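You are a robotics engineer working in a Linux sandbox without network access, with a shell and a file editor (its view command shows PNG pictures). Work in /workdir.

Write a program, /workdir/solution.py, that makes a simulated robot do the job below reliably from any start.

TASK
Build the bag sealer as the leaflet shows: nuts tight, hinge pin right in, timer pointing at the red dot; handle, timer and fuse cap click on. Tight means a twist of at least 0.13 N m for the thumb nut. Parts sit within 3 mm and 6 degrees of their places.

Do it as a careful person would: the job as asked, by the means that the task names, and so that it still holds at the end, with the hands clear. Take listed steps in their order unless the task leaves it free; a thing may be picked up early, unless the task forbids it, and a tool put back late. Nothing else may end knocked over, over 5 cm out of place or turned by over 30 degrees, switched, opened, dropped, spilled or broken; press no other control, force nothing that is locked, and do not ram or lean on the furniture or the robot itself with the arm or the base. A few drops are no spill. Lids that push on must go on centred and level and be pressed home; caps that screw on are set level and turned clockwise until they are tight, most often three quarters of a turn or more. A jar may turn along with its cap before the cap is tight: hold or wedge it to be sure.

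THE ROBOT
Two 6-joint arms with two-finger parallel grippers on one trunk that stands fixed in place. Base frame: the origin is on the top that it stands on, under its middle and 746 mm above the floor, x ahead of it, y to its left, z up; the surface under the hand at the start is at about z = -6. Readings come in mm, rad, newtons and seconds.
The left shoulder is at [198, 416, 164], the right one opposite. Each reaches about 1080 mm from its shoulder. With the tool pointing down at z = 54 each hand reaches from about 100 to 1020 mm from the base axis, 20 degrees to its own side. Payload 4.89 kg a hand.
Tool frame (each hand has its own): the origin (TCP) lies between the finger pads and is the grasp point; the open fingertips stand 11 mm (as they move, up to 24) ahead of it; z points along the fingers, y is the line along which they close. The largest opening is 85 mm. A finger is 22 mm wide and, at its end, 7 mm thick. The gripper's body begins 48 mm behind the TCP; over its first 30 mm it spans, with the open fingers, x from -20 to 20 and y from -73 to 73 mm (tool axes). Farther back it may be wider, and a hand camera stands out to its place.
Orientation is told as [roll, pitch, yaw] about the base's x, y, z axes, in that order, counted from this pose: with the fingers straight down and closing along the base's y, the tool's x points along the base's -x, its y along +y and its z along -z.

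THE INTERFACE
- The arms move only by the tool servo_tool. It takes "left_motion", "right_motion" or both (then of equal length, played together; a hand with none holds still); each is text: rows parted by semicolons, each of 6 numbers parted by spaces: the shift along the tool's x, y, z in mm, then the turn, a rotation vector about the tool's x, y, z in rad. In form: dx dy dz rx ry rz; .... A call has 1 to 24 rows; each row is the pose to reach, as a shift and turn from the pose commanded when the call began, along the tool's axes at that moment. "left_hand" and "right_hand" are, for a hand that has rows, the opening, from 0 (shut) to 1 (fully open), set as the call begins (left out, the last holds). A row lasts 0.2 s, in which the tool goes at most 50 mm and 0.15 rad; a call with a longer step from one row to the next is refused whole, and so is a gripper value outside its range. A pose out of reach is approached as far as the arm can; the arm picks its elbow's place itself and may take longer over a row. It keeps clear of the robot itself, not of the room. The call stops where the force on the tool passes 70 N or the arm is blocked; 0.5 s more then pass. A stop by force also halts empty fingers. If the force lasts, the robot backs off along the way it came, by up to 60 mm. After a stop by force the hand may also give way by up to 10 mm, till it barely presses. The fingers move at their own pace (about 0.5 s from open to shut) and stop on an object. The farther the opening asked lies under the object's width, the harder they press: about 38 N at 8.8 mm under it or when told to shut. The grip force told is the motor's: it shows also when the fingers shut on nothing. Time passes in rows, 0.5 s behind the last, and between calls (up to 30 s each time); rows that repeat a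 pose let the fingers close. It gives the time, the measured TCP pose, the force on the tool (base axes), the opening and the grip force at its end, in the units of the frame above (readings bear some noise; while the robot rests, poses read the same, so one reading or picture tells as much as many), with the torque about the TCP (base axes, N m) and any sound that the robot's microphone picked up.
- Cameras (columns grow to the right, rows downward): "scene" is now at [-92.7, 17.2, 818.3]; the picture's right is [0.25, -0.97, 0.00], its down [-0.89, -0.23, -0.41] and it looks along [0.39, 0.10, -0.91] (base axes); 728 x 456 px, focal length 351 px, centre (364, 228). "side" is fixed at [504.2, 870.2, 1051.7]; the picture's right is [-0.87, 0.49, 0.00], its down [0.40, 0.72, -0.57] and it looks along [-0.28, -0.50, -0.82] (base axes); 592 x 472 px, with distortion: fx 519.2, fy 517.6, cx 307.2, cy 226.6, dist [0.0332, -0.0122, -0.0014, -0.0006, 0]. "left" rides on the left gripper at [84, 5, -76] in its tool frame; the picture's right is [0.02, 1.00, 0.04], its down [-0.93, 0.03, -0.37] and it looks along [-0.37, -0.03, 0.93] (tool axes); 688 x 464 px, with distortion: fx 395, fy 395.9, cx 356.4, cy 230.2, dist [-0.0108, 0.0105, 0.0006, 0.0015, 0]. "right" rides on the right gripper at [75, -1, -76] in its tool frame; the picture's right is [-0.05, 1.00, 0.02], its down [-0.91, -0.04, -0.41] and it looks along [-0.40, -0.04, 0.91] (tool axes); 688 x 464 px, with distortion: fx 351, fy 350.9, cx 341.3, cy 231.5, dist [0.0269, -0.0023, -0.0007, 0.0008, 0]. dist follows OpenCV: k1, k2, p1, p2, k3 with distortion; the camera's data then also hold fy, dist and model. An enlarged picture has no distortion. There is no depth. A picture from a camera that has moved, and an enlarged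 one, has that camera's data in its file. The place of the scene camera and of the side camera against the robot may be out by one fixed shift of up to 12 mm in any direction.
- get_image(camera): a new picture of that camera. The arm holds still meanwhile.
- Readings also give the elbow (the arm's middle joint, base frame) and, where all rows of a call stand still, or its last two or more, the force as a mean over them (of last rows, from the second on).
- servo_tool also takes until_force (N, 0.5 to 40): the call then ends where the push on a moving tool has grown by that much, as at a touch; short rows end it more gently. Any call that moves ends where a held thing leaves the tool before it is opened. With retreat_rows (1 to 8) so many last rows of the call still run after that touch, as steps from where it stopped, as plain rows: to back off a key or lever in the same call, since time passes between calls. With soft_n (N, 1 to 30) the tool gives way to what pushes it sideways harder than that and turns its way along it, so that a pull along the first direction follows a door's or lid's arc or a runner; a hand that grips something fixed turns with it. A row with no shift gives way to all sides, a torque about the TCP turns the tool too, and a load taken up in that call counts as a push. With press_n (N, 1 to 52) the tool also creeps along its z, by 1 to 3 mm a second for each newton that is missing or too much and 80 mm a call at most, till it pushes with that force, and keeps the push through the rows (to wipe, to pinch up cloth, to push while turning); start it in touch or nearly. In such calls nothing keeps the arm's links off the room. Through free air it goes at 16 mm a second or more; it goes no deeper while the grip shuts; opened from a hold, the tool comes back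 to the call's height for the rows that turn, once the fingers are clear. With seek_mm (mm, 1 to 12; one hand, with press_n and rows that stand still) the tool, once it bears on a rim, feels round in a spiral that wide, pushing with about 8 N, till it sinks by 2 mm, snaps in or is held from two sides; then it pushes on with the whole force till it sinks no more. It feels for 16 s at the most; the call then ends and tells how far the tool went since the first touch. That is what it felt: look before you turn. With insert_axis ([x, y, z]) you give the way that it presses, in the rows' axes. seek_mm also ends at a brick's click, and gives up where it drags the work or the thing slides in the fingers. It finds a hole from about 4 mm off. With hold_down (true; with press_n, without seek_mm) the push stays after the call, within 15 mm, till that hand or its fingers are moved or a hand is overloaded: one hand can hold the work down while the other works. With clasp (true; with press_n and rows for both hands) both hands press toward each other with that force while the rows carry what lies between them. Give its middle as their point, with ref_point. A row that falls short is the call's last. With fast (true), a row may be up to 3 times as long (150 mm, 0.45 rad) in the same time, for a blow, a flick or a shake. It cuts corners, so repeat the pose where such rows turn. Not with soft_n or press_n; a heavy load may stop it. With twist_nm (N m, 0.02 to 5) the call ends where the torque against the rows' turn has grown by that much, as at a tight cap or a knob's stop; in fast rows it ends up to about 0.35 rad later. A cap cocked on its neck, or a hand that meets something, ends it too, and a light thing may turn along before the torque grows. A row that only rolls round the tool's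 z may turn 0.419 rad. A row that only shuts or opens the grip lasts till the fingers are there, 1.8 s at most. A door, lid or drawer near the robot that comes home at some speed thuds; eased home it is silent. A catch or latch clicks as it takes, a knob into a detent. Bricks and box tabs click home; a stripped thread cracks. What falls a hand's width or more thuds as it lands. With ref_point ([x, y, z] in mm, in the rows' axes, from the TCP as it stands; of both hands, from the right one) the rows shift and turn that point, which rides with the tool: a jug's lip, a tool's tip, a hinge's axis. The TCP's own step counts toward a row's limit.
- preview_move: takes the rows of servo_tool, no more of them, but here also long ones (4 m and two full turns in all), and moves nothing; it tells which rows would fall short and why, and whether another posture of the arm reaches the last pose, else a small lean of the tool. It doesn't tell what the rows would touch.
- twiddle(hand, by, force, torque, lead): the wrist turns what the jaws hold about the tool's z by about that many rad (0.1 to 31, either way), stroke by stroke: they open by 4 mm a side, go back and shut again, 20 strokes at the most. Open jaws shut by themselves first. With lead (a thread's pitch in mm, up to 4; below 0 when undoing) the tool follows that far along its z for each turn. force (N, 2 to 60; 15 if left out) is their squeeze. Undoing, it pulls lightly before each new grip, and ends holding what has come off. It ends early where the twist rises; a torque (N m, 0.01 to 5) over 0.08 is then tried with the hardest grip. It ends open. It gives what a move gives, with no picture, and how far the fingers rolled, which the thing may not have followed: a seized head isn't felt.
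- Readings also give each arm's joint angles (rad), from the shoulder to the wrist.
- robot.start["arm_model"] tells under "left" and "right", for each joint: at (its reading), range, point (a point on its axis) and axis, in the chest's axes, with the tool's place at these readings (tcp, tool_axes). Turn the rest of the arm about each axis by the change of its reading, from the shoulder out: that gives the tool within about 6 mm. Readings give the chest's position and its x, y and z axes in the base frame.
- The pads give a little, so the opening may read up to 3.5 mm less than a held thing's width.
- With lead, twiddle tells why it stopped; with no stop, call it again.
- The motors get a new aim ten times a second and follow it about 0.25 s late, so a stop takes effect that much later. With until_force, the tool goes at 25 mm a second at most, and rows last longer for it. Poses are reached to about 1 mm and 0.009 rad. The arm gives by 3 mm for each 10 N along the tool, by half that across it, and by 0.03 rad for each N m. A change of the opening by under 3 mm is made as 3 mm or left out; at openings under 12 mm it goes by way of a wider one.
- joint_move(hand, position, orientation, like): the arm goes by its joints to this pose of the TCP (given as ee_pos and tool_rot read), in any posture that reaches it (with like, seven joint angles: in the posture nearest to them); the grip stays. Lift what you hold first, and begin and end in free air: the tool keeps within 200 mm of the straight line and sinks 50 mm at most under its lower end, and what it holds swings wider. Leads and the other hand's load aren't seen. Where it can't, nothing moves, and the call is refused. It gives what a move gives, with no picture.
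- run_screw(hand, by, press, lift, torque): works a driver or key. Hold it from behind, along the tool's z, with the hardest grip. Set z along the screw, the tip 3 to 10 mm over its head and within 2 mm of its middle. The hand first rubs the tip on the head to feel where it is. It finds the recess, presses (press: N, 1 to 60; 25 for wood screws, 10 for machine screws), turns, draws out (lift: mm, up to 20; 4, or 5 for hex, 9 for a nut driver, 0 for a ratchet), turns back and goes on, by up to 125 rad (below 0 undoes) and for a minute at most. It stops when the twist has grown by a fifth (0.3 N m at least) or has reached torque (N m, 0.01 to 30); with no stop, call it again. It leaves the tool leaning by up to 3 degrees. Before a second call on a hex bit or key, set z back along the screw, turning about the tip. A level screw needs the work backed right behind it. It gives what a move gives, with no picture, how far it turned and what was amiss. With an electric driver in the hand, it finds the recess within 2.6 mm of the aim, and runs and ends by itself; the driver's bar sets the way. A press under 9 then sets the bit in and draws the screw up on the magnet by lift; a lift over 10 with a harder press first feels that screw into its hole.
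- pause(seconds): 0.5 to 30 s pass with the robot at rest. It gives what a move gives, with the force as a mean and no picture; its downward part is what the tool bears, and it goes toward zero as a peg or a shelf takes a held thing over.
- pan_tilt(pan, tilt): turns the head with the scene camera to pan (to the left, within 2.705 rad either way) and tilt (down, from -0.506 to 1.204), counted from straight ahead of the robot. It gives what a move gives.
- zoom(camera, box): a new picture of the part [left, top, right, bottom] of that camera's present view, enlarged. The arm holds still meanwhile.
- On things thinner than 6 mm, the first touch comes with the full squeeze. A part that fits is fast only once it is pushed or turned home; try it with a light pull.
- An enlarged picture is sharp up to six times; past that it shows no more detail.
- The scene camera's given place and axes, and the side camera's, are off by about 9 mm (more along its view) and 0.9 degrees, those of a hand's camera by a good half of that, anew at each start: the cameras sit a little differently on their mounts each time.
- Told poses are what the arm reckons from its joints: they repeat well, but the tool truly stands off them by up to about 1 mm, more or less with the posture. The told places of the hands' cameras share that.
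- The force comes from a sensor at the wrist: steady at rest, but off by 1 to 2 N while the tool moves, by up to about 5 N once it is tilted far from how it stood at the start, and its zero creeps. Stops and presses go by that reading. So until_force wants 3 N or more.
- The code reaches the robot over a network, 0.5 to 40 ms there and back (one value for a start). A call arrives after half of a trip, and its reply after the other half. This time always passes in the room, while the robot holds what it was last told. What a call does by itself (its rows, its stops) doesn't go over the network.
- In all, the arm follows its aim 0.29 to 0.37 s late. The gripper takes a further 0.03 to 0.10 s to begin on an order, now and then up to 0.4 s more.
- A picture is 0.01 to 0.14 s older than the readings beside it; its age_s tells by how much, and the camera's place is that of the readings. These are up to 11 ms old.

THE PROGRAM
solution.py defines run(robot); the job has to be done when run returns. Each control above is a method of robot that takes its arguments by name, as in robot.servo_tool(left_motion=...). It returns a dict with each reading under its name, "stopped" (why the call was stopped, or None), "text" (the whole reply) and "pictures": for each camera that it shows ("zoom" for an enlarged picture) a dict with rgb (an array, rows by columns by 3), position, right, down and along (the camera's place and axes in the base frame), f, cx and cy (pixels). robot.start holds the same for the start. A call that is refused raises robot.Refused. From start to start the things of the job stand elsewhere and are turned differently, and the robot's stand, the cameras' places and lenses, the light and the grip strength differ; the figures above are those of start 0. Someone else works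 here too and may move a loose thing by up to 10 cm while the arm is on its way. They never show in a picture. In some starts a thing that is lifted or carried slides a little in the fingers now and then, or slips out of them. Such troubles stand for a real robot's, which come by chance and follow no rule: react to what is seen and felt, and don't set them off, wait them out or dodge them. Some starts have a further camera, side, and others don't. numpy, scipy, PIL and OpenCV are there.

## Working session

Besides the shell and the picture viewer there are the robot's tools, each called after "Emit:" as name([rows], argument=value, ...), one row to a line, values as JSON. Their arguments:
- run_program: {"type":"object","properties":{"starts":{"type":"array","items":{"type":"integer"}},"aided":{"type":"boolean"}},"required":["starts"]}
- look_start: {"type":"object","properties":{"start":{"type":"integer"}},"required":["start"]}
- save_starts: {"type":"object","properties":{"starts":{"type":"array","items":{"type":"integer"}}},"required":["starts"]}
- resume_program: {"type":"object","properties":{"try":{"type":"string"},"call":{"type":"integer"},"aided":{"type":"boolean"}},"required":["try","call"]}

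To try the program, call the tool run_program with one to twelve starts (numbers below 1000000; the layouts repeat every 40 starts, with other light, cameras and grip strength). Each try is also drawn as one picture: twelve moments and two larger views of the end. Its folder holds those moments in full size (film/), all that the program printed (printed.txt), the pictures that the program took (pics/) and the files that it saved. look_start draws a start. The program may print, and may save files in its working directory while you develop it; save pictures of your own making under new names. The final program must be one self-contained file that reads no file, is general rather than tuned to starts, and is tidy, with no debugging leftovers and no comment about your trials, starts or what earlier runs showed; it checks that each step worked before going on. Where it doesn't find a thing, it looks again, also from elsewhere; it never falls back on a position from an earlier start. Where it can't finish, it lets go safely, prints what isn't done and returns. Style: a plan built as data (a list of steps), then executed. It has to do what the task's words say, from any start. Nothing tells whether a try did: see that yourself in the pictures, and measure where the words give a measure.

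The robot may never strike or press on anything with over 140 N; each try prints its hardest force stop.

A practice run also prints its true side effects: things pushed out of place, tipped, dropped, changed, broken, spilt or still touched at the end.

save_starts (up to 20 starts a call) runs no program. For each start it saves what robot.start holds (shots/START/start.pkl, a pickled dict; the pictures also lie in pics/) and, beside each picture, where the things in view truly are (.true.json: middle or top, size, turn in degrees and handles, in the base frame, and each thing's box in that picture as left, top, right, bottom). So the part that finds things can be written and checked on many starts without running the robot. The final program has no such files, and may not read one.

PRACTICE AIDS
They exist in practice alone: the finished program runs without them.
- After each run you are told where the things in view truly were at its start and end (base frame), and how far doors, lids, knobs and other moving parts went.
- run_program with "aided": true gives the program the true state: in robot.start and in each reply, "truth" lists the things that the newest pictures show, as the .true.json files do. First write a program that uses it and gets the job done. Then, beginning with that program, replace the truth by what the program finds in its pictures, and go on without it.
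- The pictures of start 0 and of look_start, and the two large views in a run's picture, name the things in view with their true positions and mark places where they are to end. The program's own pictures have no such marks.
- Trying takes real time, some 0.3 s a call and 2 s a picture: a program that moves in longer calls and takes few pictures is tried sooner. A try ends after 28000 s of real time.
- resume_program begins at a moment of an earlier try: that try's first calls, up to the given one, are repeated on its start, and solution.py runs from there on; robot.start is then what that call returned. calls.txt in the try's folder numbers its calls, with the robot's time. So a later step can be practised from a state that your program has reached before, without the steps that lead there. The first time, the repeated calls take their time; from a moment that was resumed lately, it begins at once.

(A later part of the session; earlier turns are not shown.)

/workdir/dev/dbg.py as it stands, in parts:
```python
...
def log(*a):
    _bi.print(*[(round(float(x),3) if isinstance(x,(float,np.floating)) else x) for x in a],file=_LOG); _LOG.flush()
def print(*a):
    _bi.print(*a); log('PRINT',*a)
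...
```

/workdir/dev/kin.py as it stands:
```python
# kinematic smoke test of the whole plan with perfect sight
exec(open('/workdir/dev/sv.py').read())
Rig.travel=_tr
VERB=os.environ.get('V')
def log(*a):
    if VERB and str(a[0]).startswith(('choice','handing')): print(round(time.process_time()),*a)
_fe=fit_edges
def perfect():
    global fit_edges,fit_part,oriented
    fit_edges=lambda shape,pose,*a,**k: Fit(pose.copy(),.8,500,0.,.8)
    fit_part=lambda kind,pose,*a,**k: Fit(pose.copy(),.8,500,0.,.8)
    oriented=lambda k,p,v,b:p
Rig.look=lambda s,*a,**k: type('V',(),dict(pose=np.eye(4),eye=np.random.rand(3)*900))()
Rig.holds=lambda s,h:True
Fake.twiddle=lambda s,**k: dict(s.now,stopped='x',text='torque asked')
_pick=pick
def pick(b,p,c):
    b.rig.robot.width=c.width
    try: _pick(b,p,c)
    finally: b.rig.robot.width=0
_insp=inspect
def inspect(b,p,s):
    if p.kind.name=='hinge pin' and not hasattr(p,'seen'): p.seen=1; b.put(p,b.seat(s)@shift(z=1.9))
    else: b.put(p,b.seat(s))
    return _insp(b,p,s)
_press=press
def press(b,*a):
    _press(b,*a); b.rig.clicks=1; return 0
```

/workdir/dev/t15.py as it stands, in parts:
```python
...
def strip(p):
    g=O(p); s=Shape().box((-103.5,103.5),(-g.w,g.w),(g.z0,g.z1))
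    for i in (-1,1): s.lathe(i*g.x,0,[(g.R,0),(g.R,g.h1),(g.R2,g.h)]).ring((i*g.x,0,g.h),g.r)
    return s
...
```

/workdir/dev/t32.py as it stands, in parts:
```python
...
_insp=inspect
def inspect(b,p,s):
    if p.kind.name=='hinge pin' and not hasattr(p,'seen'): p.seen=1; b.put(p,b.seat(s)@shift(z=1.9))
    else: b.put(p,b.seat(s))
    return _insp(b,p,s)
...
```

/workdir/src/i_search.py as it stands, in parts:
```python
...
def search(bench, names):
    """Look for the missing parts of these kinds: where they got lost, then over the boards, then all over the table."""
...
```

```bash
cd /workdir; cat src/i_measure.py; sed -n '/^def fit_edges/,$p' src/c_views.py
```

```text
# ---------------------------------------------------------------- measuring a part

def resting(kind, pose):
    """The pose swung to the nearest in which the part lies square to the table."""
    up = pose[2, :3]
    faces = [EZ, -EZ] + ([unit(up * (1, 1, 0))] if kind.round else [EY, -EY])
    return swung(pose, apply(pose, kind.shape.middle), pose[:3, :3] @ max(faces, key=lambda face: face @ up), EZ)


def fit_part(kind, pose, views, blinds, reaches=(4, 2, 1, 0.5), sag=0.0):
    """Fit a part's model to the views. A lean too slight to show on so small a part is taken out."""
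    slack, spacing = (np.array([4, 4, 4, 0.15, 0.15, 0]), 1.0) if kind.round else (np.array([4, 4, 4, 0.04, 0.15, 0.15]), 1.5)
    fit = fit_edges(kind.shape, pose, views, slack, reaches, spacing, blinds, pose[:3, :3], sag)
    size = np.ptp(kind.shape.corners, axis=0)
    levers = np.maximum(np.roll(size, 1), np.roll(size, 2)) / 2
    leans = turn_of(inverse(fit.pose) @ resting(kind, fit.pose))
    slight = (levers < 23) & (np.abs(leans) * levers < 1.1)
    if kind.round:
        slight &= np.abs(fit.pose[2, :3]) < 0.5
    pose = fit.pose @ turned_about(np.eye(4), kind.shape.middle, leans * slight)
    slack[3:] *= ~slight
    return fit_edges(kind.shape, pose, views, slack, (0.8, 0.4, 0.35), spacing, blinds, pose[:3, :3], fit.sag)


def fit_held(kind, poses, tool, views, blinds):
    """Fit a part that is or was in the fingers: at one of these poses, or slid or swung from the first."""
    fit = best_fit([fit_part(kind, pose, views, blinds, sag=sag) for pose in poses for sag in (0, 4, 7)[:1 + 2 * kind.shape.limp]])
    if fit.score < 0.6 or fit.weakest < 0.4:
        log("  poor", fit.score, fit.weakest, fit.count)  # DEV
        starts = [shift(*slide * tool[:3, axis]) @ poses[0] for axis in (0, 2) for slide in (-12, -6, 6, 12)]
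        starts += [turned_about(poses[0], apply(tool, (0, 0, 15)), swing / kind.shape.radius * tool[:3, 1])
                   for swing in (-24, -16, -8, 8, 16, 24)]
        fit = best_fit([fit] + [fit_part(kind, start, views, blinds, (6, 4, 2, 1, 0.5), fit.sag) for start in starts])
    return fit


def backing(kind, fit, views, blinds):
    """How well the views from one place bear a fit out by themselves."""
    return fit_edges(kind.shape, fit.pose, views, (0.7, 0.7, 0.7, 0.005, 0.005, 0.005), (1, 0.5, 0.35), 1.2, blinds, sag=fit.sag).score


def close_ups(bench, hand, kind, pose, border=6.0):
    """Enlarged pictures of the part: all of it, and the ends of a long one."""
    rig = bench.rig
    views = [rig.look(hand, apply(pose, kind.shape.corners), border)]
    if not kind.round:
        foci = apply(pose, kind.foci)
        views += [rig.look(hand, focus, border + 14 + kind.shape.corners[:, 1].max())
                  for focus in foci[rig.frames(hand, rig.pose(hand), foci)]]
    return views


def with_pointer(kind, pose, views):
    """The knob's pose, turned so that its x axis runs along its red pointer."""
    radius, _, top = kind.shape.corners.max(0)
    cells = plan_grid((-radius, radius), (-radius, radius), 0.2, 1.02 * top)
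    cells = cells[norm(cells[..., :2]) < 0.88 * radius]
    points, spread, side = apply(pose, cells), np.zeros((2, 2)), np.zeros(2)
    for view in views:
        colours = np.log(sample(view.tones(1), view.project(points)) + 8)
        redness = colours[:, 0] - colours[:, 1]
        red = cells[(redness > np.median(redness) + 0.45) & view.sees(points, [(kind.shape, pose)]), :2]
        if len(red) > 150:
            spread, side = spread + len(red) * np.cov(red.T), side + red.sum(0)
    way = np.linalg.eigh(spread)[1][:, 1]
    way *= way @ side
    return pose @ turn(np.arctan2(way[1], way[0]) * EZ) if side.any() else pose


def mouth_shows(kind, pose, view, blinds):
    """Above 0 if the view shows the lower end as the open one, below 0 if as the closed one.

    The open end of the cap is dark inside; that of the knob bears no pointer.
    """
    facing = unit(place_of(pose) - view.eye) @ pose[:3, 2]
    rims = np.array([apply(pose, circle(0, EZ, share * kind.shape.corners[:, 0].max(), 60)[0]) for share in (0.61, 0.87)])
    seen = view.sees(rims, blinds).all(0)
    if facing < 0.1 or seen.mean() < 0.4:
        return 0.0
    inner, outer = np.log(sample(view.tones(1), view.project(rims[:, seen])) + 8)
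    if kind.name == "fuse cap":
        return facing * np.clip(np.quantile((outer - inner).mean(1), 0.75) - 0.33, -0.2, 0.2)
    redness = inner[:, 0] - inner[:, 1]
    return facing * (-1 if redness.max() > np.median(redness) + 0.45 else 0.5 * seen.all())


def oriented(kind, pose, views, blinds):
    """The pose, put right in what edges do not tell: which end of the cap or the knob is open, and where the knob points."""
    if kind.name in ("fuse cap", "timer knob"):
        ends = pose, pose @ turned_about(np.eye(4), kind.shape.middle, PI * EX)
        pose = max(ends, key=lambda end: sum(mouth_shows(kind, end, view, blinds) for view in views))
    return with_pointer(kind, pose, views) if kind.name == "timer knob" else pose
def fit_edges(shape, pose, views, slack, reaches=(4, 2, 1, 0.5), spacing=1.5, blinds=(), axes=np.eye(3), sag=0.0):
    """Move the model till its edges lie on those of the pictures.

    slack is how far it may be expected to shift along and to turn about the given axes (0: not at all).
    """
    slack = np.r_[slack, 4.0 * shape.limp]
    free, moved, fit = slack > 0, np.zeros(7), Fit(pose, sag=sag)
    for reach in reaches:
        found = [find_marks(view, shape, fit, max(reach, 1.5 * view.grain(place_of(pose))), spacing, blinds) for view in views]
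        found = [marks for marks in found if marks]
        if not found:
            return Fit(pose)
        local, normals, strength, eyes, grain = (np.concatenate(column) for column in zip(*found))
        droop = (normals @ fit.pose[:3, 2] * (sagged(local, 1.0) - local)[:, 2:])[..., None]
        for width in (0.7, 0.5, 0.35, 0.25, 0.25):
            points, pivot = apply(fit.pose, sagged(local, fit.sag)), apply(fit.pose, shape.middle)
            miss = np.einsum("nkj,nj->nk", normals, points - eyes)
            sigma = np.maximum(width * reach, 0.6 * grain)
            belief = strength * np.exp(-0.5 * (miss / sigma) ** 2)
            belief /= belief.sum(1, keepdims=True) + 0.15
            weights = (belief / (1 + belief.sum() / FREE_MARKS) / (2 * sigma) ** 2).ravel()
            rows = np.c_[normals @ axes, np.cross((points - pivot)[:, None], normals) @ axes, droop].reshape(-1, 7)[:, free]
            step = np.zeros(7)
            step[free] = -np.linalg.solve((rows.T * weights) @ rows + np.diag(slack[free] ** -2),
                                          (rows.T * weights) @ miss.ravel() + moved[free] / slack[free] ** 2)
            moved += step
            fit.pose = shift(*axes @ step[:3]) @ turned_about(fit.pose, pivot, axes @ step[3:6])
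            fit.sag += step[6]
        support = (strength * np.exp(-0.5 * (miss / np.maximum(sigma, 0.3)) ** 2)).max(1)
        facing = (normals[:, 0] @ fit.pose[:3, :3]) ** 4 + 1e-6
        fit.score, fit.count, fit.weakest = support.mean(), len(support), (support @ facing / facing.sum(0)).min()
    return fit


def merit(fit):
    """How well the pictures bear a fit out; of two that are borne out alike, the one that explains more is better."""
    return fit.score * fit.count ** 0.3


def best_fit(fits):
    return max(fits, key=merit)
```

```bash
cd /workdir; sed -n 815,970p runs/019_start310/log.txt | grep -v "   pic" | cut -c1-175
```

```text
  misfit [ 184.82 -275.23  -61.91] [ 0. -0. -0.]
  misfit [ 135.08 -418.8   -53.45] [-0.  0. -0.]
  misfit [  66.12 -420.27  -53.67] [ 0.  0. -0.]
  misfit [ 184.82 -275.23  -61.91] [ 0. -0. -0.]
choice thumb nut 54.646 left 26 (array([-3.93,  0.76,  9.  ]), array([-0.69,  0.13, -0.71]))
   #563 t=844.4 servo hand=60.0 l n=21 p=[292.6,434.8,75.5] r=[-0.499,0.786,-0.346] F=[-2.6,1.4,0.1] T=[-0.01,-0.24,0.23] gap=60.5/0.0 
   #565 t=846.0 servo l n=5 p=[243.9,390.1,64.9] r=[0.005,0.786,-0.344] F=[-3.2,0.4,0.5] T=[0.09,-0.35,-0.06] gap=60.5/0.1 
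pick fit 0.769 0.796 0.75 239 [ 0.37  0.08 -0.22 -0.   -0.    0.01] z -0.601 sag 0.0
   #567 t=847.0 servo hand=26.0 l n=1 p=[216.6,400.3,35.1] r=[0.004,0.786,-0.344] F=[-2.7,0.7,0.8] T=[0.05,-0.33,-0.01] gap=26.5/0.0 
   #568 t=848.0 servo l n=2 p=[216.7,400.3,35.3] r=[0.005,0.786,-0.344] F=[-2.7,0.4,0.8] T=[0.07,-0.33,-0.04] gap=26.5/0.0 
   #569 t=848.9 servo l n=2 p=[216.8,400.0,35.2] r=[0.005,0.786,-0.344] F=[-3.0,0.5,0.6] T=[0.05,-0.34,-0.05] gap=26.5/0.0 
   #570 t=849.9 servo l n=2 p=[216.7,400.5,35.1] r=[0.005,0.786,-0.344] F=[-3.6,0.8,0.3] T=[0.04,-0.37,-0.05] gap=26.5/0.1 
   #571 t=851.3 servo until_force=4.5 l n=4 p=[208.0,403.5,25.5] r=[0.004,0.786,-0.344] F=[-3.2,0.8,0.8] T=[0.03,-0.37,-0.01] gap=26.5/0.0 
   #572 t=852.7 servo hand=7.56 l n=3 p=[208.0,403.5,25.6] r=[0.005,0.786,-0.344] F=[-3.3,0.7,1.0] T=[0.05,-0.37,-0.02] gap=16.7/34.5 
   #573 t=854.8 servo until_force=9 l n=5 p=[207.5,403.4,61.7] r=[0.005,0.786,-0.344] F=[-3.4,0.6,0.3] T=[0.06,-0.35,-0.05] gap=16.7/35.5 
   #574 t=857.1 servo r n=8 p=[416.7,-268.4,297.3] r=[0.0,-0.005,1.979] F=[0.2,0.7,0.1] T=[-0.09,0.04,-0.03] gap=85.1/0.0 
   #575 t=860.7 servo l n=15 p=[260.2,69.3,131.5] r=[0.013,0.789,-1.11] F=[-2.2,0.8,1.2] T=[-0.09,-0.23,-0.12] gap=16.7/34.6 
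   #576 t=864.1 servo hand=85.0 r n=13 p=[454.6,-22.2,293.3] r=[0.002,-0.557,2.746] F=[0.6,0.1,-2.4] T=[0.06,0.22,0.01] gap=85.1/0.0 
  body right 0.65 575 [-0.22  0.06  0.45 -0.01  0.03  0.  ]
  body left 0.716 997 [-0.22 -0.43 -0.07  0.    0.   -0.  ]
  part 0.908 0.874 196 [ 1.11 -0.68 -1.7   0.14 -0.06  0.15] 0.0
   #581 t=866.0 servo l n=4 p=[261.1,69.8,98.6] r=[0.012,0.787,-1.108] F=[-2.9,0.8,1.5] T=[-0.12,-0.32,-0.17] gap=16.7/35.0 
  body right 0.66 806 [-0.02  0.41  0.34 -0.   -0.01  0.  ]
  body left 0.686 970 [-0.13  0.05 -0.06  0.    0.   -0.01]
  part 0.888 0.856 196 [ 0.28 -0.07 -0.01  0.06 -0.    0.05] 0.0
   #586 t=867.6 servo l n=2 p=[261.1,69.8,98.7] r=[0.01,0.787,-1.108] F=[-3.0,0.7,1.5] T=[-0.11,-0.33,-0.18] gap=16.7/35.2 
   #587 t=868.5 servo l n=2 p=[259.9,69.6,98.6] r=[0.01,0.787,-1.119] F=[-3.1,0.6,1.0] T=[-0.04,-0.3,-0.2] gap=16.7/34.8 
   #588 t=869.5 servo l n=2 p=[259.7,69.9,98.4] r=[0.01,0.787,-1.119] F=[-3.1,0.5,0.6] T=[-0.02,-0.29,-0.21] gap=16.7/35.1 
   #589 t=870.5 servo l n=2 p=[259.6,70.1,99.1] r=[0.01,0.787,-1.119] F=[-2.8,0.4,0.6] T=[0.0,-0.26,-0.19] gap=16.7/34.7 
   #590 t=872.1 servo until_force=5 l n=6 p=[260.0,69.9,93.3] r=[0.012,0.787,-1.119] F=[-2.9,0.3,1.4] T=[-0.05,-0.32,-0.2] gap=16.7/35.1 stopped in row 5 (left hand): the forc
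STUCK thumb nut 7.859
   #591 t=874.3 servo l n=8 p=[260.0,69.9,93.2] r=[0.012,0.79,-1.117] F=[-3.5,1.3,5.0] T=[0.0,-0.29,-0.18] gap=16.7/34.6 
   #592 t=875.4 servo until_force=5 l n=3 p=[260.0,69.9,93.2] r=[0.011,0.789,-1.119] F=[-2.9,0.3,1.8] T=[0.0,-0.29,-0.18] gap=16.7/34.8 stopped in row 3 (left hand): the force
   #593 t=876.1 servo l n=1 p=[259.8,70.1,98.8] r=[0.011,0.787,-1.119] F=[-3.2,0.5,1.0] T=[-0.04,-0.32,-0.23] gap=16.7/35.3 
PRINT thumb nut: it bears 8 mm short of its seat
   #594 t=877.2 servo l n=2 p=[259.7,70.4,130.0] r=[0.011,0.787,-1.119] F=[-3.2,0.6,0.3] T=[0.0,-0.3,-0.22] gap=16.7/35.0 
   #595 t=878.4 servo hand=85.0 r n=2 p=[454.5,-22.0,293.3] r=[0.007,-0.564,2.742] F=[0.3,0.2,-2.1] T=[0.03,0.17,0.02] gap=85.1/0.1 
  body right 0.65 556 [ 0.17  0.44  0.27 -0.    0.01 -0.  ]
  body left 0.697 1000 [-0.28 -0.11 -0.14  0.    0.   -0.01]
  part 0.91 0.873 202 [-0.31 -0.11  0.45 -0.03  0.   -0.03] 0.0
   #600 t=880.3 servo l n=4 p=[258.9,70.0,99.1] r=[0.011,0.787,-1.119] F=[-2.8,0.3,1.3] T=[-0.04,-0.29,-0.19] gap=16.7/34.6 
  body right 0.643 801 [ 0.48  0.55  0.39  0.    0.01 -0.01]
  body left 0.696 973 [ 0.12 -0.1  -0.07  0.    0.   -0.01]
  part 0.901 0.862 196 [-0.02  0.16 -0.29  0.    0.   -0.  ] 0.0
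   #605 t=881.9 servo l n=2 p=[258.9,70.1,99.2] r=[0.011,0.787,-1.119] F=[-2.8,0.2,1.6] T=[-0.06,-0.31,-0.19] gap=16.7/34.3 
   #606 t=882.9 servo l n=2 p=[260.0,70.3,99.3] r=[0.011,0.787,-1.119] F=[-3.0,0.6,0.8] T=[-0.03,-0.3,-0.19] gap=16.7/34.6 
   #607 t=883.8 servo l n=2 p=[259.8,70.0,99.2] r=[0.011,0.787,-1.119] F=[-3.3,0.4,0.7] T=[0.0,-0.32,-0.24] gap=16.7/34.6 
   #608 t=884.8 servo l n=2 p=[259.6,70.0,99.1] r=[0.011,0.787,-1.119] F=[-2.8,0.4,0.9] T=[-0.01,-0.27,-0.19] gap=16.7/34.7 
   #609 t=886.4 servo until_force=5 l n=6 p=[259.6,69.7,93.3] r=[0.014,0.787,-1.115] F=[-3.2,0.0,1.6] T=[-0.02,-0.38,-0.21] gap=16.7/34.6 stopped in row 5 (left hand): the for
STUCK thumb nut 7.518
   #610 t=888.5 servo l n=8 p=[259.6,69.7,93.3] r=[0.014,0.789,-1.117] F=[-3.7,1.2,5.1] T=[0.01,-0.37,-0.2] gap=16.7/34.8 
   #611 t=889.7 servo until_force=5 l n=3 p=[259.6,69.7,93.3] r=[0.01,0.789,-1.117] F=[-3.0,0.5,1.5] T=[-0.04,-0.3,-0.2] gap=16.7/35.0 stopped in row 3 (left hand): the force 
   #612 t=890.5 servo l n=1 p=[260.1,71.1,95.3] r=[0.009,0.78,-1.118] F=[0.0,-0.1,-13.3] T=[-0.24,-0.38,-0.23] gap=16.7/34.7 
PRINT thumb nut: it bears 8 mm short of its seat
   #613 t=891.8 servo l n=24 p=[260.0,71.6,204.2] r=[0.011,0.773,-1.119] F=[-3.3,0.1,0.1] T=[0.09,-0.29,-0.25] gap=7.2/0.0 stopped in row 4 (left hand): the held thing left th
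   #614 t=897.4 servo r n=24 p=[478.5,-227.3,338.8] r=[0.244,-0.042,1.066] F=[0.4,0.8,-1.3] T=[-0.09,0.11,0.0] gap=85.1/0.0 
   #615 t=901.6 servo r n=18 p=[444.2,-361.2,297.9] r=[-0.003,0.011,-0.196] F=[0.2,0.4,0.1] T=[-0.05,0.03,-0.01] gap=85.1/0.1 
   #616 t=904.8 servo hand=85.0 l n=13 p=[213.4,100.8,236.5] r=[-0.002,0.347,-0.004] F=[-1.6,0.6,0.0] T=[0.0,-0.23,0.03] gap=84.8/0.1 
   #618 t=906.9 servo hand=85.0 l n=7 p=[250.4,14.0,236.8] r=[-0.002,0.351,0.516] F=[-1.3,1.0,0.7] T=[-0.07,-0.2,0.06] gap=84.8/0.0 
   #620 t=908.5 servo hand=85.0 l n=5 p=[329.1,71.0,236.9] r=[-0.002,0.353,0.516] F=[-1.8,0.4,0.1] T=[-0.01,-0.25,0.06] gap=84.8/0.0 
hint thumb nut 0.722 [ 57.81 319.09  15.42]
   #622 t=911.0 servo hand=85.0 l n=7 p=[163.3,224.4,168.8] r=[-0.004,0.351,0.0] F=[-1.4,0.0,0.6] T=[0.07,-0.22,0.0] gap=84.8/0.0 
  rivals [('thum', 0.4, 0.5, 127), ('thum', 0.8, 0.18, 120), ('thum', -0.8, 0.18, 120), ('thum', 0.5, 0.17, 121), ('thum', -0.0, 0.16, 121)]
   #624 t=914.1 servo l n=9 p=[76.7,206.1,190.7] r=[0.108,-0.186,0.01] F=[0.0,-0.1,0.6] T=[0.0,0.03,0.02] gap=84.8/0.0 
  rivals [('thum', 0.5, 0.21, 248), ('thum', -0.9, 0.14, 239), ('thum', 0.5, 0.13, 241), ('thum', 0.6, 0.11, 240), ('thum', 0.0, 0.1, 241)]
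EXAMINED thumb nut -> thumb nut 0.214 0.016 248 aside 5.046 low 28.375 up [-0.85  0.14  0.51] sag 0.0 shown False 0.47 [0.13, 0.3]
hint thumb nut 0.665 [136.55 381.54  15.42]
   #626 t=917.7 servo hand=85.0 l n=9 p=[210.5,263.3,169.4] r=[-0.002,0.35,-0.004] F=[-1.7,-0.1,0.7] T=[0.07,-0.26,-0.02] gap=84.8/0.2 
  rivals [('thum', -0.0, 0.37, 121), ('thum', 0.0, 0.37, 121), ('thum', -0.0, 0.34, 122), ('thum', 0.0, 0.33, 121), ('thum', 0.3, 0.22, 131)]
EXAMINED thumb nut -> thumb nut 0.371 0.012 121 aside
hint thumb nut 0.661 [ 71.95 318.88  15.42]
   #628 t=921.6 servo hand=85.0 l n=13 p=[112.1,255.2,169.4] r=[0.0,0.348,-1.05] F=[-1.2,-0.1,0.8] T=[0.04,-0.17,-0.04] gap=84.8/0.2 
  rivals [('thum', -0.0, 0.17, 121), ('thum', 0.0, 0.17, 121), ('thum', 0.0, 0.17, 121), ('thum', -0.0, 0.16, 121), ('thum', 0.9, 0.15, 120)]
EXAMINED thumb nut -> thumb nut 0.171 0.033 121 aside
hint thumb nut 0.659 [135.1  397.97  -0.58]
   #630 t=924.0 servo hand=85.0 l n=5 p=[198.7,271.9,153.2] r=[-0.002,0.348,-0.529] F=[-2.2,-0.3,0.8] T=[0.1,-0.33,-0.06] gap=84.8/0.0 
  rivals [('thum', -0.0, 0.36, 122), ('thum', -0.0, 0.36, 122), ('thum', -0.0, 0.35, 127), ('thum', -0.0, 0.35, 128), ('thum', 0.2, 0.27, 128)]
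EXAMINED thumb nut -> thumb nut 0.363 0.007 122 aside
hint thumb nut 0.819 [244.01  62.81  58.3 ]
   #632 t=927.7 servo hand=85.0 l n=11 p=[265.9,60.3,212.2] r=[0.0,0.349,0.52] F=[-1.6,0.7,0.6] T=[-0.04,-0.24,0.05] gap=84.8/0.0 
  rivals [('thum', 1.0, 0.92, 118), ('thum', -1.0, 0.92, 118), ('thum', 0.0, 0.56, 122), ('thum', 0.0, 0.55, 122)]
   #634 t=930.1 servo l n=7 p=[253.7,-15.9,191.4] r=[0.419,-0.017,0.588] F=[-1.8,0.6,0.8] T=[-0.05,-0.24,-0.05] gap=84.8/0.1 
  rivals [('thum', 1.0, 0.82, 239), ('thum', -1.0, 0.82, 239), ('thum', -0.0, 0.54, 243), ('thum', 0.0, 0.54, 243)]
EXAMINED thumb nut -> thumb nut 0.816 0.686 239 aside 4.438 low 67.574 up [ 0. -0.  1.] sag 0.0 shown True 0.47 [0.89, 0.77]
hint thumb nut 0.801 [423.28  95.16  58.3 ]
  misfit [ 134.99 -419.48  -53.35] [-0.  0. -0.]
  misfit [  66.03 -420.97  -53.58] [ 0.  0. -0.]
  misfit [ 1.72 25.45  6.05] [ 0.  0. -0.]
  misfit [ 1.72 25.45  6.05] [ 0.  0. -0.]
choice thumb nut 2.692 right 26 (array([0. , 0. , 1.5]), array([ 0.,  0., -1.]))
   #636 t=934.4 servo l n=12 p=[419.2,268.2,297.5] r=[-0.003,0.009,1.451] F=[-0.4,0.0,0.1] T=[0.0,-0.06,-0.01] gap=84.8/0.1 
   #637 t=939.8 servo hand=60.0 r n=24 p=[185.0,79.9,177.5] r=[-0.501,0.005,1.475] F=[0.4,0.1,2.1] T=[0.02,0.21,-0.05] gap=59.9/0.0 
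   #638 t=940.8 servo hand=60.0 r n=2 p=[185.5,79.6,177.6] r=[-0.499,0.005,1.473] F=[0.5,0.7,2.5] T=[-0.05,0.23,-0.08] gap=59.9/0.0 
   #640 t=942.4 servo r n=5 p=[241.8,59.2,147.9] r=[0.005,0.0,1.476] F=[-0.3,0.6,-0.4] T=[-0.1,-0.03,-0.02] gap=59.9/0.1 
pick fit 0.834 0.789 0.7 239 [ 0.31  0.35 -0.62  0.   -0.    0.  ] z 66.864 sag 0.0
   #642 t=943.9 servo hand=26.0 r n=1 p=[241.5,59.1,104.5] r=[0.004,0.0,1.476] F=[-0.3,0.4,-0.5] T=[-0.06,-0.03,-0.03] gap=25.9/0.1 
   #643 t=944.9 servo r n=2 p=[241.5,59.1,104.6] r=[0.004,0.002,1.476] F=[-0.5,0.4,0.0] T=[-0.06,-0.07,-0.03] gap=25.9/0.1 
   #644 t=945.9 servo r n=2 p=[241.9,59.4,104.5] r=[0.004,0.0,1.476] F=[0.3,0.4,-0.2] T=[-0.07,0.06,-0.04] gap=25.9/0.0 
   #645 t=947.2 servo until_force=4.5 r n=4 p=[241.8,59.3,91.9] r=[0.004,0.002,1.476] F=[-0.4,0.7,0.2] T=[-0.1,-0.04,-0.02] gap=25.9/0.1 
   #646 t=948.6 servo hand=7.56 r n=3 p=[242.1,59.3,92.0] r=[0.002,0.002,1.477] F=[1.4,0.4,0.4] T=[-0.08,-0.09,-0.03] gap=16.4/29.5 
   #647 t=949.6 servo until_force=9 r n=4 p=[241.4,58.2,91.9] r=[0.004,0.005,1.477] F=[-0.8,-3.3,0.7] T=[-0.2,0.0,-0.03] gap=16.4/29.7 stopped in row 2 (right hand): the force
   #648 t=951.4 servo hand=23.0 r n=3 p=[241.4,58.2,91.8] r=[0.004,0.005,1.477] F=[0.1,0.9,0.1] T=[-0.12,0.04,-0.02] gap=22.9/0.0 
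   #649 t=952.6 servo r n=3 p=[241.6,59.0,126.7] r=[0.004,0.005,1.477] F=[-0.2,0.7,-0.4] T=[-0.09,-0.02,-0.05] gap=22.9/0.0 
PRINT thumb nut: it does not come up
   #650 t=958.0 servo l n=24 p=[491.9,845.5,263.0] r=[-0.003,0.002,1.002] F=[0.1,-0.1,0.8] T=[0.03,0.01,0.0] gap=84.8/0.1 
   #651 t=962.8 servo r n=20 p=[443.7,-361.4,296.8] r=[0.003,-0.003,-0.204] F=[-0.3,0.7,-0.1] T=[-0.11,-0.02,-0.04] gap=22.9/0.1 
choice thumb nut 4.097 left 26 (array([0. , 0. , 1.5]), array([ 0.,  0., -1.]))
   #652 t=968.8 servo hand=60.0 l n=24 p=[267.4,111.9,178.2] r=[-0.501,-0.003,-0.159] F=[0.7,0.4,-0.1] T=[-0.07,0.08,-0.07] gap=59.9/0.0 
   #653 t=969.8 servo hand=60.0 l n=2 p=[267.9,112.1,178.1] r=[-0.503,0.0,-0.159] F=[0.5,0.4,0.0] T=[-0.04,0.04,-0.05] gap=59.9/0.1 
   #655 t=971.4 servo l n=5 p=[242.2,57.6,148.5] r=[-0.005,0.002,-0.155] F=[-0.2,0.1,0.3] T=[0.01,0.0,0.0] gap=59.9/0.0 
pick fit 0.816 0.768 0.74 239 [ 0.47 -0.5   0.03  0.16 -0.13 -0.  ] z 66.793 sag 0.0
   #657 t=972.3 servo hand=26.0 l n=1 p=[242.5,57.1,105.7] r=[0.0,-0.003,-0.156] F=[-0.4,0.3,1.4] T=[-0.03,-0.06,0.01] gap=25.9/0.0 
   #658 t=973.3 servo l n=2 p=[242.7,56.9,106.0] r=[-0.002,-0.005,-0.157] F=[-0.6,0.3,1.3] T=[-0.02,-0.09,0.02] gap=25.9/0.1 
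   #659 t=974.3 servo l n=2 p=[242.4,58.6,105.8] r=[0.0,0.002,-0.157] F=[-0.2,0.1,1.2] T=[-0.01,-0.04,-0.01] gap=25.9/0.2 
   #660 t=975.2 servo l n=2 p=[242.2,57.3,105.3] r=[0.0,0.0,-0.157] F=[-0.1,-0.2,0.7] T=[0.06,-0.02,-0.01] gap=25.9/0.1 
   #661 t=976.2 servo l n=2 p=[242.2,57.4,105.4] r=[0.0,0.0,-0.157] F=[-0.5,-0.1,0.6] T=[0.02,-0.07,0.0] gap=25.9/0.0 
   #662 t=977.6 servo until_force=4.5 l n=4 p=[242.3,57.2,93.0] r=[0.0,0.0,-0.157] F=[-0.8,-0.4,1.2] T=[0.07,-0.13,0.0] gap=25.9/0.0 
   #663 t=979.0 servo hand=7.56 l n=3 p=[242.4,57.6,93.0] r=[0.002,0.0,-0.157] F=[0.0,1.8,0.9] T=[0.15,-0.13,0.0] gap=16.4/30.9 
   #664 t=980.0 servo until_force=9 l n=4 p=[242.0,57.4,93.0] r=[-0.002,0.0,-0.157] F=[-1.9,-1.5,0.8] T=[0.04,-0.01,-0.02] gap=16.4/31.2 stopped in row 2 (left hand): the forc
   #665 t=981.4 servo hand=23.0 l n=3 p=[242.0,57.4,92.9] r=[-0.002,0.0,-0.157] F=[-0.3,-0.4,0.7] T=[0.07,-0.06,0.0] gap=22.9/0.0 
   #666 t=982.6 servo l n=3 p=[241.8,57.4,128.3] r=[-0.002,0.0,-0.157] F=[-0.6,-0.5,0.2] T=[0.08,-0.09,-0.01] gap=22.9/0.1 
PRINT thumb nut: it does not come up
   #667 t=988.0 servo l n=24 p=[500.4,643.6,256.5] r=[-0.001,-0.004,0.829] F=[-0.2,-0.4,0.8] T=[0.08,-0.04,-0.02] gap=22.9/0.0 
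   #668 t=989.4 servo l n=4 p=[436.9,755.7,278.7] r=[-0.002,-0.005,1.0] F=[-0.4,0.0,0.6] T=[0.03,-0.06,-0.01] gap=22.9/0.1 
```

```bash
cd /workdir; sed -n '/^def let_go/,$p' src/j_grasp.py; grep -n "^def " src/j_grasp.py; sed -n '/^def find_body/,/^def /p' src/h_calibrate.py
```

```text
def let_go(bench, part, carrier="table"):
    hand = part.carrier
    bench.put(part, bench.pose(part), carrier)
    bench.rig.release(hand)


def set_down(bench, part, step=None):
    """Lay the held part on a bare place of the table, if possible so that it can be taken from there for the step."""
    rig, hand, kind = bench.rig, part.carrier, part.kind

    def handy(pose):
        tool = pose @ inverse(part.local)
        return posture_cost(rig, hand, [tool, raised(tool, 90), tool @ shift(z=-40)], rig.loads[hand]) < 15

    lying = laying(kind, part.local)[1]
    poses = list(itertools.islice(filter(handy, (place @ lying for place in bare_places(bench, kind))), 40))
    if not poses:
        raise Trouble(f"there is no place to set the {kind.name} down")
    pose = next((pose for pose in poses[::2] if step is None
                 or choose(bench, Part(kind, pose), partial(seating, bench, step)).cost < 70), poses[0])
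    log("handing down", place_of(pose), pose[:3, 2])  # DEV
    rig.travel(hand, raised(pose, 30) @ inverse(part.local), then=[pose @ inverse(part.local)])
    rig.push(hand, -36 * EZ, 4, 2.0)
    rig.move(hand, raised(rig.pose(hand), 1.2))
    let_go(bench, part)


def lying_over(bench, part):
    """Another loose part that lies across this one, if there is any."""
    outline = apply(bench.pose(part), part.kind.shape.edges(1000 * EZ, 4)[0])
    above = np.vstack([outline + height * EZ for height in (6, 14, 22, 30)])
    return next((other for other in bench.parts if other is not part and other.carrier == "table"
                 and clearance(above, [(other.kind.shape, bench.pose(other))]) < -1), None)


def fetch(bench, part, step):
    """Pick the part up: so that it can be seated, else passed on, else laid down in a better way."""
    upper = lying_over(bench, part)
    purposes = [] if upper else [partial(seating, bench, step), partial(handing, bench, step)]
    part = upper or part
    for onward in purposes + [lambda hand, hold, *_: laying(part.kind, hold)]:
        choice = choose(bench, part, onward)
        log("choice", part.kind.name, choice.cost, choice.hand, choice.opening, None if choice.hold is None else (apply(inverse(choice.hold), (0, 0, tip_depth(choice.width))), choice.hold[2, :3]))  # DEV
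        if choice.hand:
            pick(bench, part, choice)
            return set_down(bench, part) if upper else None
    raise Trouble(f"neither hand can get at the {part.kind.name}")
6:def load_of(kind, hold):
11:def posture_cost(rig, hand, poses, load=None, most_lean=MOST_LEAN):
21:def crowding_cost(clear):
25:def seating(bench, step, hand, hold, width, limit=np.inf, twins=None):
48:def handing(bench, step, hand, hold, width, limit=np.inf, places=EXCHANGES):
72:def bare_places(bench, kind):
87:def laying(kind, hold):
98:def takings(bench, part):
123:def finger_room(goal, width, things, ledges):
132:def choose(bench, part, onward):
159:def pick(bench, part, choice):
208:def let_go(bench, part, carrier="table"):
214:def set_down(bench, part, step=None):
235:def lying_over(bench, part):
243:def fetch(bench, part, step):
def find_body(bench, hand):
    """Look for the body with the hand's camera: where it was, else where the head's camera shows it."""
    rig = bench.rig
    for side in (PI / 2, -PI / 2, 0, PI):
        pose = easy_view(rig, hand, bench.on_body((0, 0, DECK)), 330, yaw_of(bench.body) + side, 0.1)
        if pose is None:
            continue
        rig.travel(hand, pose, FULL_GAP)
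        view = rig.look(hand)
        guess = spot_body(view, rig.table, rig.leaflet).pose
        fit = fit_body_roughly(bench, view, [guess, guess @ turn(PI * EZ)])
        log("find_body", hand, fit.score, fit.count)  # DEV
        if fit.score > 0.35 and fit.count > 150:
            return level(place_of(fit.pose), yaw_of(fit.pose))
        scene = View(rig.call("get_image", camera="scene")["pictures"]["scene"], rig.lenses["scene"], balls=rig.own_balls())
        bench.body = max((spot_body(v, rig.table, rig.leaflet) for v in (view, scene)), key=lambda spot: spot.score).pose
        bench.refresh()
    raise Trouble("the sealer's body was not found")


def align_room(bench):
```

```bash
cd /workdir; sed -n '/^def search/,$p' src/i_search.py; sed -n '/    def push/,/    def holds/p' src/f_rig.py | head -90; cd runs; python3 - <<'E'
import glob,re,numpy as np
H=[]
for f in sorted(glob.glob('01[3569]_*/log.txt')):
    last=None
    for l in open(f):
        m=re.search(r'r=\[([-\d.]+),([-\d.]+)',l)
        if m: last=np.hypot(float(m[1]),float(m[2])); st='stopped' in l
        m=re.match(r'SET IN thumb nut short ([-\d.]+) height ([-\d.]+)',l)
        if m: H.append((round(last,1),float(m[1]),float(m[2]),st,f[:12]))
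        if l.startswith('STUCK'): print(f[:13],l.strip(),round(last,2))
H2=np.array([h[:4] for h in H])
for t in np.unique(H2[:,0]):
    s=H2[(H2[:,0]==t)&(H2[:,3]>0)]
    if len(s): print(t,len(s),np.percentile(s[:,2],[0,10,50,90,100]))
print((H2[:,3]==0).sum())
E
```

```text
def search(bench, names):
    """Look for the missing parts of these kinds: where they got lost, then over the boards, then all over the table."""
    rig = bench.rig
    rounds = [[(*bench.lost[name][:2] + aside, bench.height) for aside in hoop(60)[1::3]] for name in names if name in bench.lost]
    rounds += [apply(rig.table, [(x, y, 0) for x, y in stations]) for stations in (SURVEY, OUTSKIRTS)]
    for points in rounds:
        views = []
        for point in points:
            with suppress(Trouble):
                views.append(rig.look(look_down(bench, np.array(point))))
        for on_body in (False, True):
            take_stock(bench, views, on_body)
            if not any(map(bench.missing, names)):
                return
    def push(self, hand, way, force, stride=2.0):
        """Go the given way unless the push against it grows to the force; tells how much of the way is left."""
        goal, start = shift(*way) @ self.aims[hand], place_of(self.pose(hand))
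        rows = straight(self.aims[hand], goal, max(stride, norm(way) / (ROWS_PER_CALL - 1)))
        self.send(hand, rows, until_force=force)
        return norm(way) - (place_of(self.pose(hand)) - start) @ unit(way)

    def lift(self, hand):
        """Lift what is held unless it resists; beside the other arm's foot, where the arm may balk, go on slantwise."""
        away = (place_of(self.pose(hand)) - self.balls(OTHER[hand])[0, :3]) * (1, 1, 0)
        ways = [EZ, EZ + unit(away)] if norm(away) < 150 else [EZ]
        return min(self.push(hand, 36 * way, 9, 9.0) for way in ways) < 8

    def bear(self, hand, way, force, done):
        """Push ever harder along the way, giving in sideways, till done() or up to the force; then ease off."""
        zero = self.force(hand)
        for _ in range(30):
            load = self.force(hand) - zero
            if done() or -load @ way > force - 3:
                break
            if self.send(hand, [shift(*1.6 * way + 0.1 * (load - (load @ way) * way)) @ self.aims[hand]])["stopped"]:
                break
        self.send(hand, straight(self.aims[hand], self.pose(hand), 8))

    def wiggle(self, hand, way):
        """Feel round in a small circle while going this much farther."""
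        aim = shift(*way) @ self.aims[hand]
        self.send(hand, [shift(*aside) @ aim for aside in circle(0, unit(way), 1.3, 7)[0]] + [aim])

    def grip(self, hand, gap):
        self.send(hand, [self.aims[hand]] * 3, gap)
        return self.gap(hand)

    def release(self, hand, back=35):
        """Open the fingers a little and draw them back."""
        self.grip(hand, opened(self.gap(hand), 7))
        self.move(hand, self.aims[hand] @ shift(z=-back), stride=12)
013_start130/ STUCK arm handle 8.522 0.52
013_start28/l STUCK fuse cap 19.336 0.79
013_start28/l STUCK fuse cap 19.67 0.79
013_start28/l STUCK fuse cap 19.648 0.79
013_start3/lo STUCK arm handle 8.849 0.0
013_start6/lo STUCK thumb nut 7.686 0.0
015_start206/ STUCK thumb nut 8.417 0.01
015_start207/ STUCK arm handle 8.084 0.0
015_start217/ STUCK timer knob 7.981 0.0
015_start219/ STUCK heating strip 3.512 0.02
016_start245/ STUCK thumb nut 7.793 1.04
016_start255/ STUCK thumb nut 8.027 0.0
016_start259/ STUCK arm handle 8.683 0.0
019_start240/ STUCK insulating bar 9.021 0.01
019_start306/ STUCK hinge pin 36.091 0.05
019_start307/ STUCK arm handle 8.121 0.01
019_start309/ STUCK thumb nut 9.39 0.0
019_start310/ STUCK thumb nut 7.859 0.79
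019_start310/ STUCK thumb nut 7.518 0.79
019_start311/ STUCK pressure arm 19.267 0.0
0.0 65 [3.057  4.1862 4.979  5.7896 6.29  ]
0.3 61 [4.032 4.239 4.965 5.907 6.386]
0.5 11 [4.32  4.352 5.424 5.671 6.128]
0.8 4 [5.213  5.2562 5.3975 5.599  5.668 ]
1.0 2 [4.693  4.7419 4.9375 5.1331 5.182 ]
1.1 3 [4.131 4.466 5.806 5.842 5.851]
1
```

```bash
cd /workdir; sed -n 159,207p src/j_grasp.py; sed -n '/^class Part/,$p' src/g_bench.py; grep -n "find_body" src/*.py; sed -n '/^def look_down/,/^def /p' src/i_search.py
```

```text
def pick(bench, part, choice):
    """Look at the part closely from two sides, take it from the table or from the other hand, and lift it."""
    rig, hand, kind, pose, giver = bench.rig, choice.hand, part.kind, bench.pose(part), part.carrier
    goal, middle = pose @ inverse(choice.hold), apply(pose, part.kind.shape.middle)
    near, avoid = goal @ shift(z=-55), rig.balls(giver) if giver in HANDS else FAR_AWAY
    asides = [turned_about(goal @ shift(-15, 0, -back), middle, angle * goal[:3, axis])
              for axis, angle in ((0, 0.5), (0, -0.5), (1, 0.4), (1, -0.4), (0, 0.25), (0, -0.25), (0, 0)) for back in (100, 60)]
    aside = next((aside for aside in asides if rig.ease(hand, [aside, near]) > 10 and rig.route(hand, aside, avoid)[0] >= 0
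                  and clearance(apply(aside, hand_points(60)), bench.things(), 8) >= 8), near)
    rig.travel(hand, aside, 60, then=[near, goal], alone=giver in HANDS)
    views = close_ups(bench, hand, kind, pose, 10)
    rig.move(hand, near, settle=1)
    latest, blinds = close_ups(bench, hand, kind, pose, 8), bench.things(but=part)
    if giver in HANDS:
        fit = fit_held(kind, [pose], rig.pose(giver), views + latest, blinds)
    else:
        fit = fit_part(kind, pose, views + latest, blinds, sag=part.sag)
    log("pick fit", backing(kind, fit, latest, blinds), fit.score, fit.weakest, fit.count, offset(pose, fit.pose) * (1, 1, 1, 57, 57, 57), "z", fit.pose[2, 3] - bench.height, "sag", fit.sag)  # DEV
    if fit.score < 0.45 or backing(kind, fit, latest, blinds) < 0.38:
        if giver not in HANDS:
            bench.forget(part)
        raise Trouble("it is no longer where it was seen")
    part.sag = fit.sag
    bench.put(part, oriented(kind, fit.pose, views + latest, blinds))
    if norm(offset(pose, bench.pose(part)) * (1, 1, 1, 25, 25, 25)) > 5:
        raise Trouble("it lies otherwise than it seemed")
    goal = bench.pose(part) @ inverse(choice.hold)
    over = tip_depth(choice.width) - apply(choice.hold, kind.shape.corners)[:, 2].min() + 3
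    part.shunned.append(goal)
    rig.move(hand, goal @ shift(z=-over), choice.opening)
    rig.land(hand, goal @ shift(z=-over), apply(goal, (0, 0, 20)), (0.4, 0.4, 0.35, 0.004, 0.004, 0.004))
    if rig.push(hand, over * goal[:3, 2], 4.5, 4.0) > 1.3:
        rig.move(hand, near)
        raise Trouble("the fingers met something beside it")
    if over < 8:
        rig.push(hand, 2 * goal[:3, 2], 3.5, 1.0)       # so flat a part is taken with the fingertips on its support
    gap = rig.grip(hand, choice.width - kind.squeeze)
    if not -4.5 < gap - choice.width < 2.0:
        rig.release(hand)
        raise Trouble(f"the fingers closed to {gap:.1f} mm, not to {choice.width:.1f}")
    bench.put(part, bench.pose(part), hand)
    part.tries = 0
    if giver in HANDS:
        rig.release(giver, 70)
    if not rig.lift(hand):
        let_go(bench, part)
        raise Trouble("it does not come up")


class Part:
    kind: Kind
    local: np.ndarray       # its pose on what carries it
    carrier: str = "table"  # "table" while it lies loose, a hand, or "body" once it is fitted
    sag: float = 0.0
    hand: str = None        # the hand that works on it on the body
    tries: int = 0          # how often it was to be seated in the present grip
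    shunned: list = field(default_factory=list)     # tool poses in which the fingers have been at it before


class Bench:
    """The body and the parts, as last seen."""

    def __init__(self, rig, body, scale):
        self.rig, self.body, self.scale, self.height = rig, body, scale, body[2, 3]
        self.shape, self.rough_shape = BODY.scaled(scale), ROUGH_BODY.scaled(scale)
        self.kinds, self.parts = catalogue(scale), []
        self.lost = {}          # by kind, where a part went missing
        self.boards = []        # balls round the places where parts were first found
        self.ledges = []        # the boards' edges, where they were seen beside small parts
        self.refresh()

    def on_body(self, points):
        return apply(self.body, self.scale * np.asarray(points, float))

    def base(self, step):
        return next(part for part in self.parts if part.kind.name == step.on)

    def seat(self, step):
        base = self.pose(self.base(step)) if step.on else self.body
        return level(place_of(base), yaw_of(base)) @ resized(step.seat, self.scale)

    def carrier_pose(self, carrier):
        return self.rig.pose(carrier) if carrier in HANDS else self.body if carrier == "body" else np.eye(4)

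    def pose(self, part):
        return self.carrier_pose(part.carrier) @ part.local

    def put(self, part, pose, carrier=None):
        part.carrier = carrier or part.carrier
        part.local = inverse(self.carrier_pose(part.carrier)) @ pose
        if part not in self.parts:
            self.parts.append(part)
        self.refresh()

    def forget(self, part):
        self.lost[part.kind.name] = place_of(self.pose(part))
        self.parts = [other for other in self.parts if other is not part]
        self.refresh()

    def missing(self, name):
        return sum(step.name == name for step in PLAN) - sum(part.kind.name == name for part in self.parts)

    def loose(self, name):
        return [part for part in self.parts if part.kind.name == name and part.carrier == "table"]

    def held(self, hand):
        return next((part for part in self.parts if part.carrier == hand), None)

    def things(self, but=None):
        """The body and all known parts, as (shape, pose)."""
        return [(self.shape, self.body)] + [(part.kind.shape, self.pose(part)) for part in self.parts if part is not but]

    def refresh(self):
        """Tell the arms what they carry and what stands in their way."""
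        body = [(x, y, 35, 48) for x in range(-120, 121, 40) for y in (-30, 30)] + [(125, 20, 85, 30)]
        clutter = [np.c_[self.on_body(np.array(body)[:, :3]), np.array(body)[:, 3]]]
        self.rig.loads = {hand: NO_BALLS for hand in HANDS}
        for part in self.parts:
            balls = part.kind.shape.balls()
            if part.carrier in HANDS:
                self.rig.loads[part.carrier] = np.c_[apply(part.local, balls[:, :3]), balls[:, 3]]
            else:
                clutter.append(np.c_[apply(self.pose(part), balls[:, :3]), balls[:, 3]])
        self.rig.clutter = np.vstack(clutter)
src/h_calibrate.py:50:def find_body(bench, hand):
src/h_calibrate.py:61:        log("find_body", hand, fit.score, fit.count)  # DEV
src/h_calibrate.py:117:        bench.body = find_body(bench, hand)
src/k_fit.py:40:            bench.body = find_body(bench, OTHER[hand])
def look_down(bench, point, distance=330):
    """Bring a free hand's camera over the point, or as near as it gets; tells which."""
    rig, options = bench.rig, []
    inward = unit(apply(rig.table, (-TABLE_DEPTH / 2, 0, 0)) - point) * (1, 1, 0)
    for hand, short, pitch, yaw in itertools.product(HANDS, (0, 60, 120), (0.35, 0.0, -0.3), np.arange(12) * PI / 6):
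        pose = rig.aimed(hand, point + short * inward, distance, yaw, pitch)
        joints = joints_for(hand, pose)
        if joints is not None and bench.held(hand) is None:
            effort = np.abs(joints - rig.joints(hand)).max() + 12 * max(joints[0] - 0.55, 0) + short / 30
            options.append((effort - 3 * pitch + 0.7 * abs(np.sin(yaw - yaw_of(rig.table))), hand, pose))
    for _, hand, pose in sorted(options, key=lambda option: option[0]):
        if rig.frames(hand, pose, [point]).all() and rig.ease(hand, [pose]) > 15 and rig.route(hand, pose)[0] >= 0:
            rig.travel(hand, pose, FULL_GAP, then=[raised(pose, -0.3 * distance)], settle=1)
            return hand
    raise Trouble("no hand's camera gets over the place")


def look_again(bench, hand, point, way):
```

```bash
cd /workdir; cat dev/rs.py; sed -i 's/^def inspect(b,p,s):/def inspect(b,p,s,*a):/' dev/t32.py dev/kin.py; sed -n 18,30p dev/t32.py; sed -n '/    def route/,/    def follow/p' src/f_rig.py
```

```text
# restore rig/bench at a picture of a run
exec(open('/workdir/dev/sv.py').read())
Rig.travel=_tr
def restore(run,step,pic=None):
    m=loadrun(run); s=int(run.split('start')[1]); S=m['snaps'][step]
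    r=Fake(s%40); rig=Rig.__new__(Rig); rig.robot=r; rig.lenses=m['lenses']
    for h in HANDS: vars(rig.lenses[h]).update(S['lenses'][h])
    rig.table,rig.leaflet,rig.mounts,rig.dice,rig.clicks=S['table'],S['leaflet'],S['mounts'],np.random.default_rng(0),0
    rig.now=r.now=dict(S['now'] if pic is None else m['meta'][pic]['now']); rig.aims={h:rig.pose(h) for h in HANDS}
    rig.loads={h:NO_BALLS for h in HANDS}; rig.clutter=FAR_AWAY; rig.berths=rig.find_berths()
    bench=Bench(rig,S['body'].copy(),S['scale']); bench.boards=S['boards']
    for n,l,c,sag in S['parts']: bench.parts.append(Part(bench.kinds[n],l.copy(),c,sag))
    bench.refresh()
    return m,bench,rig
    b.rig.robot.width=c.width
    try: _pick(b,p,c)
    finally: b.rig.robot.width=0
_insp=inspect
def inspect(b,p,s,*a):
    if p.kind.name=='hinge pin' and not hasattr(p,'seen'): p.seen=1; b.put(p,b.seat(s)@shift(z=1.9))
    else: b.put(p,b.seat(s))
    return _insp(b,p,s)
_press=press
def press(b,*a):
    _press(b,*a); b.rig.clicks=1; return 0
for run in (sys.argv[3:] or RUNS[int(sys.argv[1])::int(sys.argv[2])]):
    fit_edges=_fe
    def route(self, hand, goal, avoid=FAR_AWAY, detours=0):
        """The clearest of some ways to the goal: its spare clearance, its poses and the balls that it sweeps."""
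        best, here, last = (-np.inf, None, None), self.balls(hand), joints_for(hand, goal)
        if last is None:
            return best
        wanted = min(20, self.room_gap(here) - 3, self.room_gap(self.balls(hand, last)) - 3)
        apart, ends = min(25, ball_gap(here, avoid) - 3), np.array([self.pose(hand)[:2, 3], goal[:2, 3]])
        for poses in self.ways(hand, goal, detours):
            clear, swept = np.inf, [here]
            for index, pose in enumerate(poses):
                joints = joints_for(hand, pose)
                if joints is not None:
                    swept.append(self.balls(hand, joints))
                    clear = min(clear, self.room_gap(swept[-1]) - wanted, ball_gap(swept[-1], avoid) - apart)
                    if norm(ends - pose[:2, 3]).min() > 8:
                        clear = min(clear, ball_gap(swept[-1], self.clutter) - 12)
                elif index > 1:
                    clear = -np.inf
                if clear <= best[0]:
                    break
            else:
                best = clear, poses, np.vstack(swept)
            if best[0] >= 0:
                break
        return best

    def make_way(self, hand, needed, insist=True):
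        """Put this arm where it is clear of the balls that the other one needs, which may first have to give way."""
        present, other = ball_gap(self.balls(hand), needed), OTHER[hand]
        if present > 30:
            return
        options = []
        for joints, _ in self.berths[hand]:
            joints = np.r_[joints[:5], np.clip(self.joints(hand)[5], -2.8, 2.8)]
            balls = self.balls(hand, joints)
            if self.room_gap(balls) > 20 and ball_gap(balls, needed) > present + 3:
                effort = 15 * np.abs(joints - self.joints(hand)).max()
                options.append((min(ball_gap(balls, needed), 110) - effort, pose_for(hand, joints)))
        berths = [pose for _, pose in sorted(options, key=lambda option: -option[0])[:6]]
        for (detours, least), pose in itertools.product(((0, 0), (40, -10)), berths):
            clear, poses, _ = self.route(hand, pose, self.balls(other), detours)
            if clear >= least:
                return self.follow(hand, poses)
        if berths and insist:
            clear, _, swept = self.route(hand, berths[0], detours=40)
            if clear > -12:
                self.make_way(other, swept, False)
                self.make_way(hand, needed, False)

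    # moves

    def send(self, hand, poses, gap=None, **options):
        """One call that leads the tool through these poses."""
        back = inverse(self.aims[hand])
        rows = [np.r_[place_of(back @ pose), turn_of(back @ pose)] for pose in poses]
        arguments = {hand + "_motion": "; ".join(" ".join(f"{v:.5f}" for v in row) for row in rows), **options}
        if gap is not None:
            arguments[hand + "_hand"] = float(np.clip(gap / FULL_GAP, 0, 1))
        reply = self.call("servo_tool", **arguments)
        lag = offset(self.pose(hand), poses[-1])
        if reply["stopped"] or "now the measured" in reply["text"]:
            lag[:] = 0
        play = LEAST_STEP * (0.7 + 0.4 * max(norm(self.force(hand)) - 2, 0))
        self.aims[hand] = nudged(self.pose(hand), np.clip(lag, -play, play))
        if any(len(self.loads[side]) and not self.holds(side) for side in HANDS):
            raise Trouble("it has slipped out of the fingers")
        return reply

    def follow(self, hand, poses, gap=None, settle=0):
```

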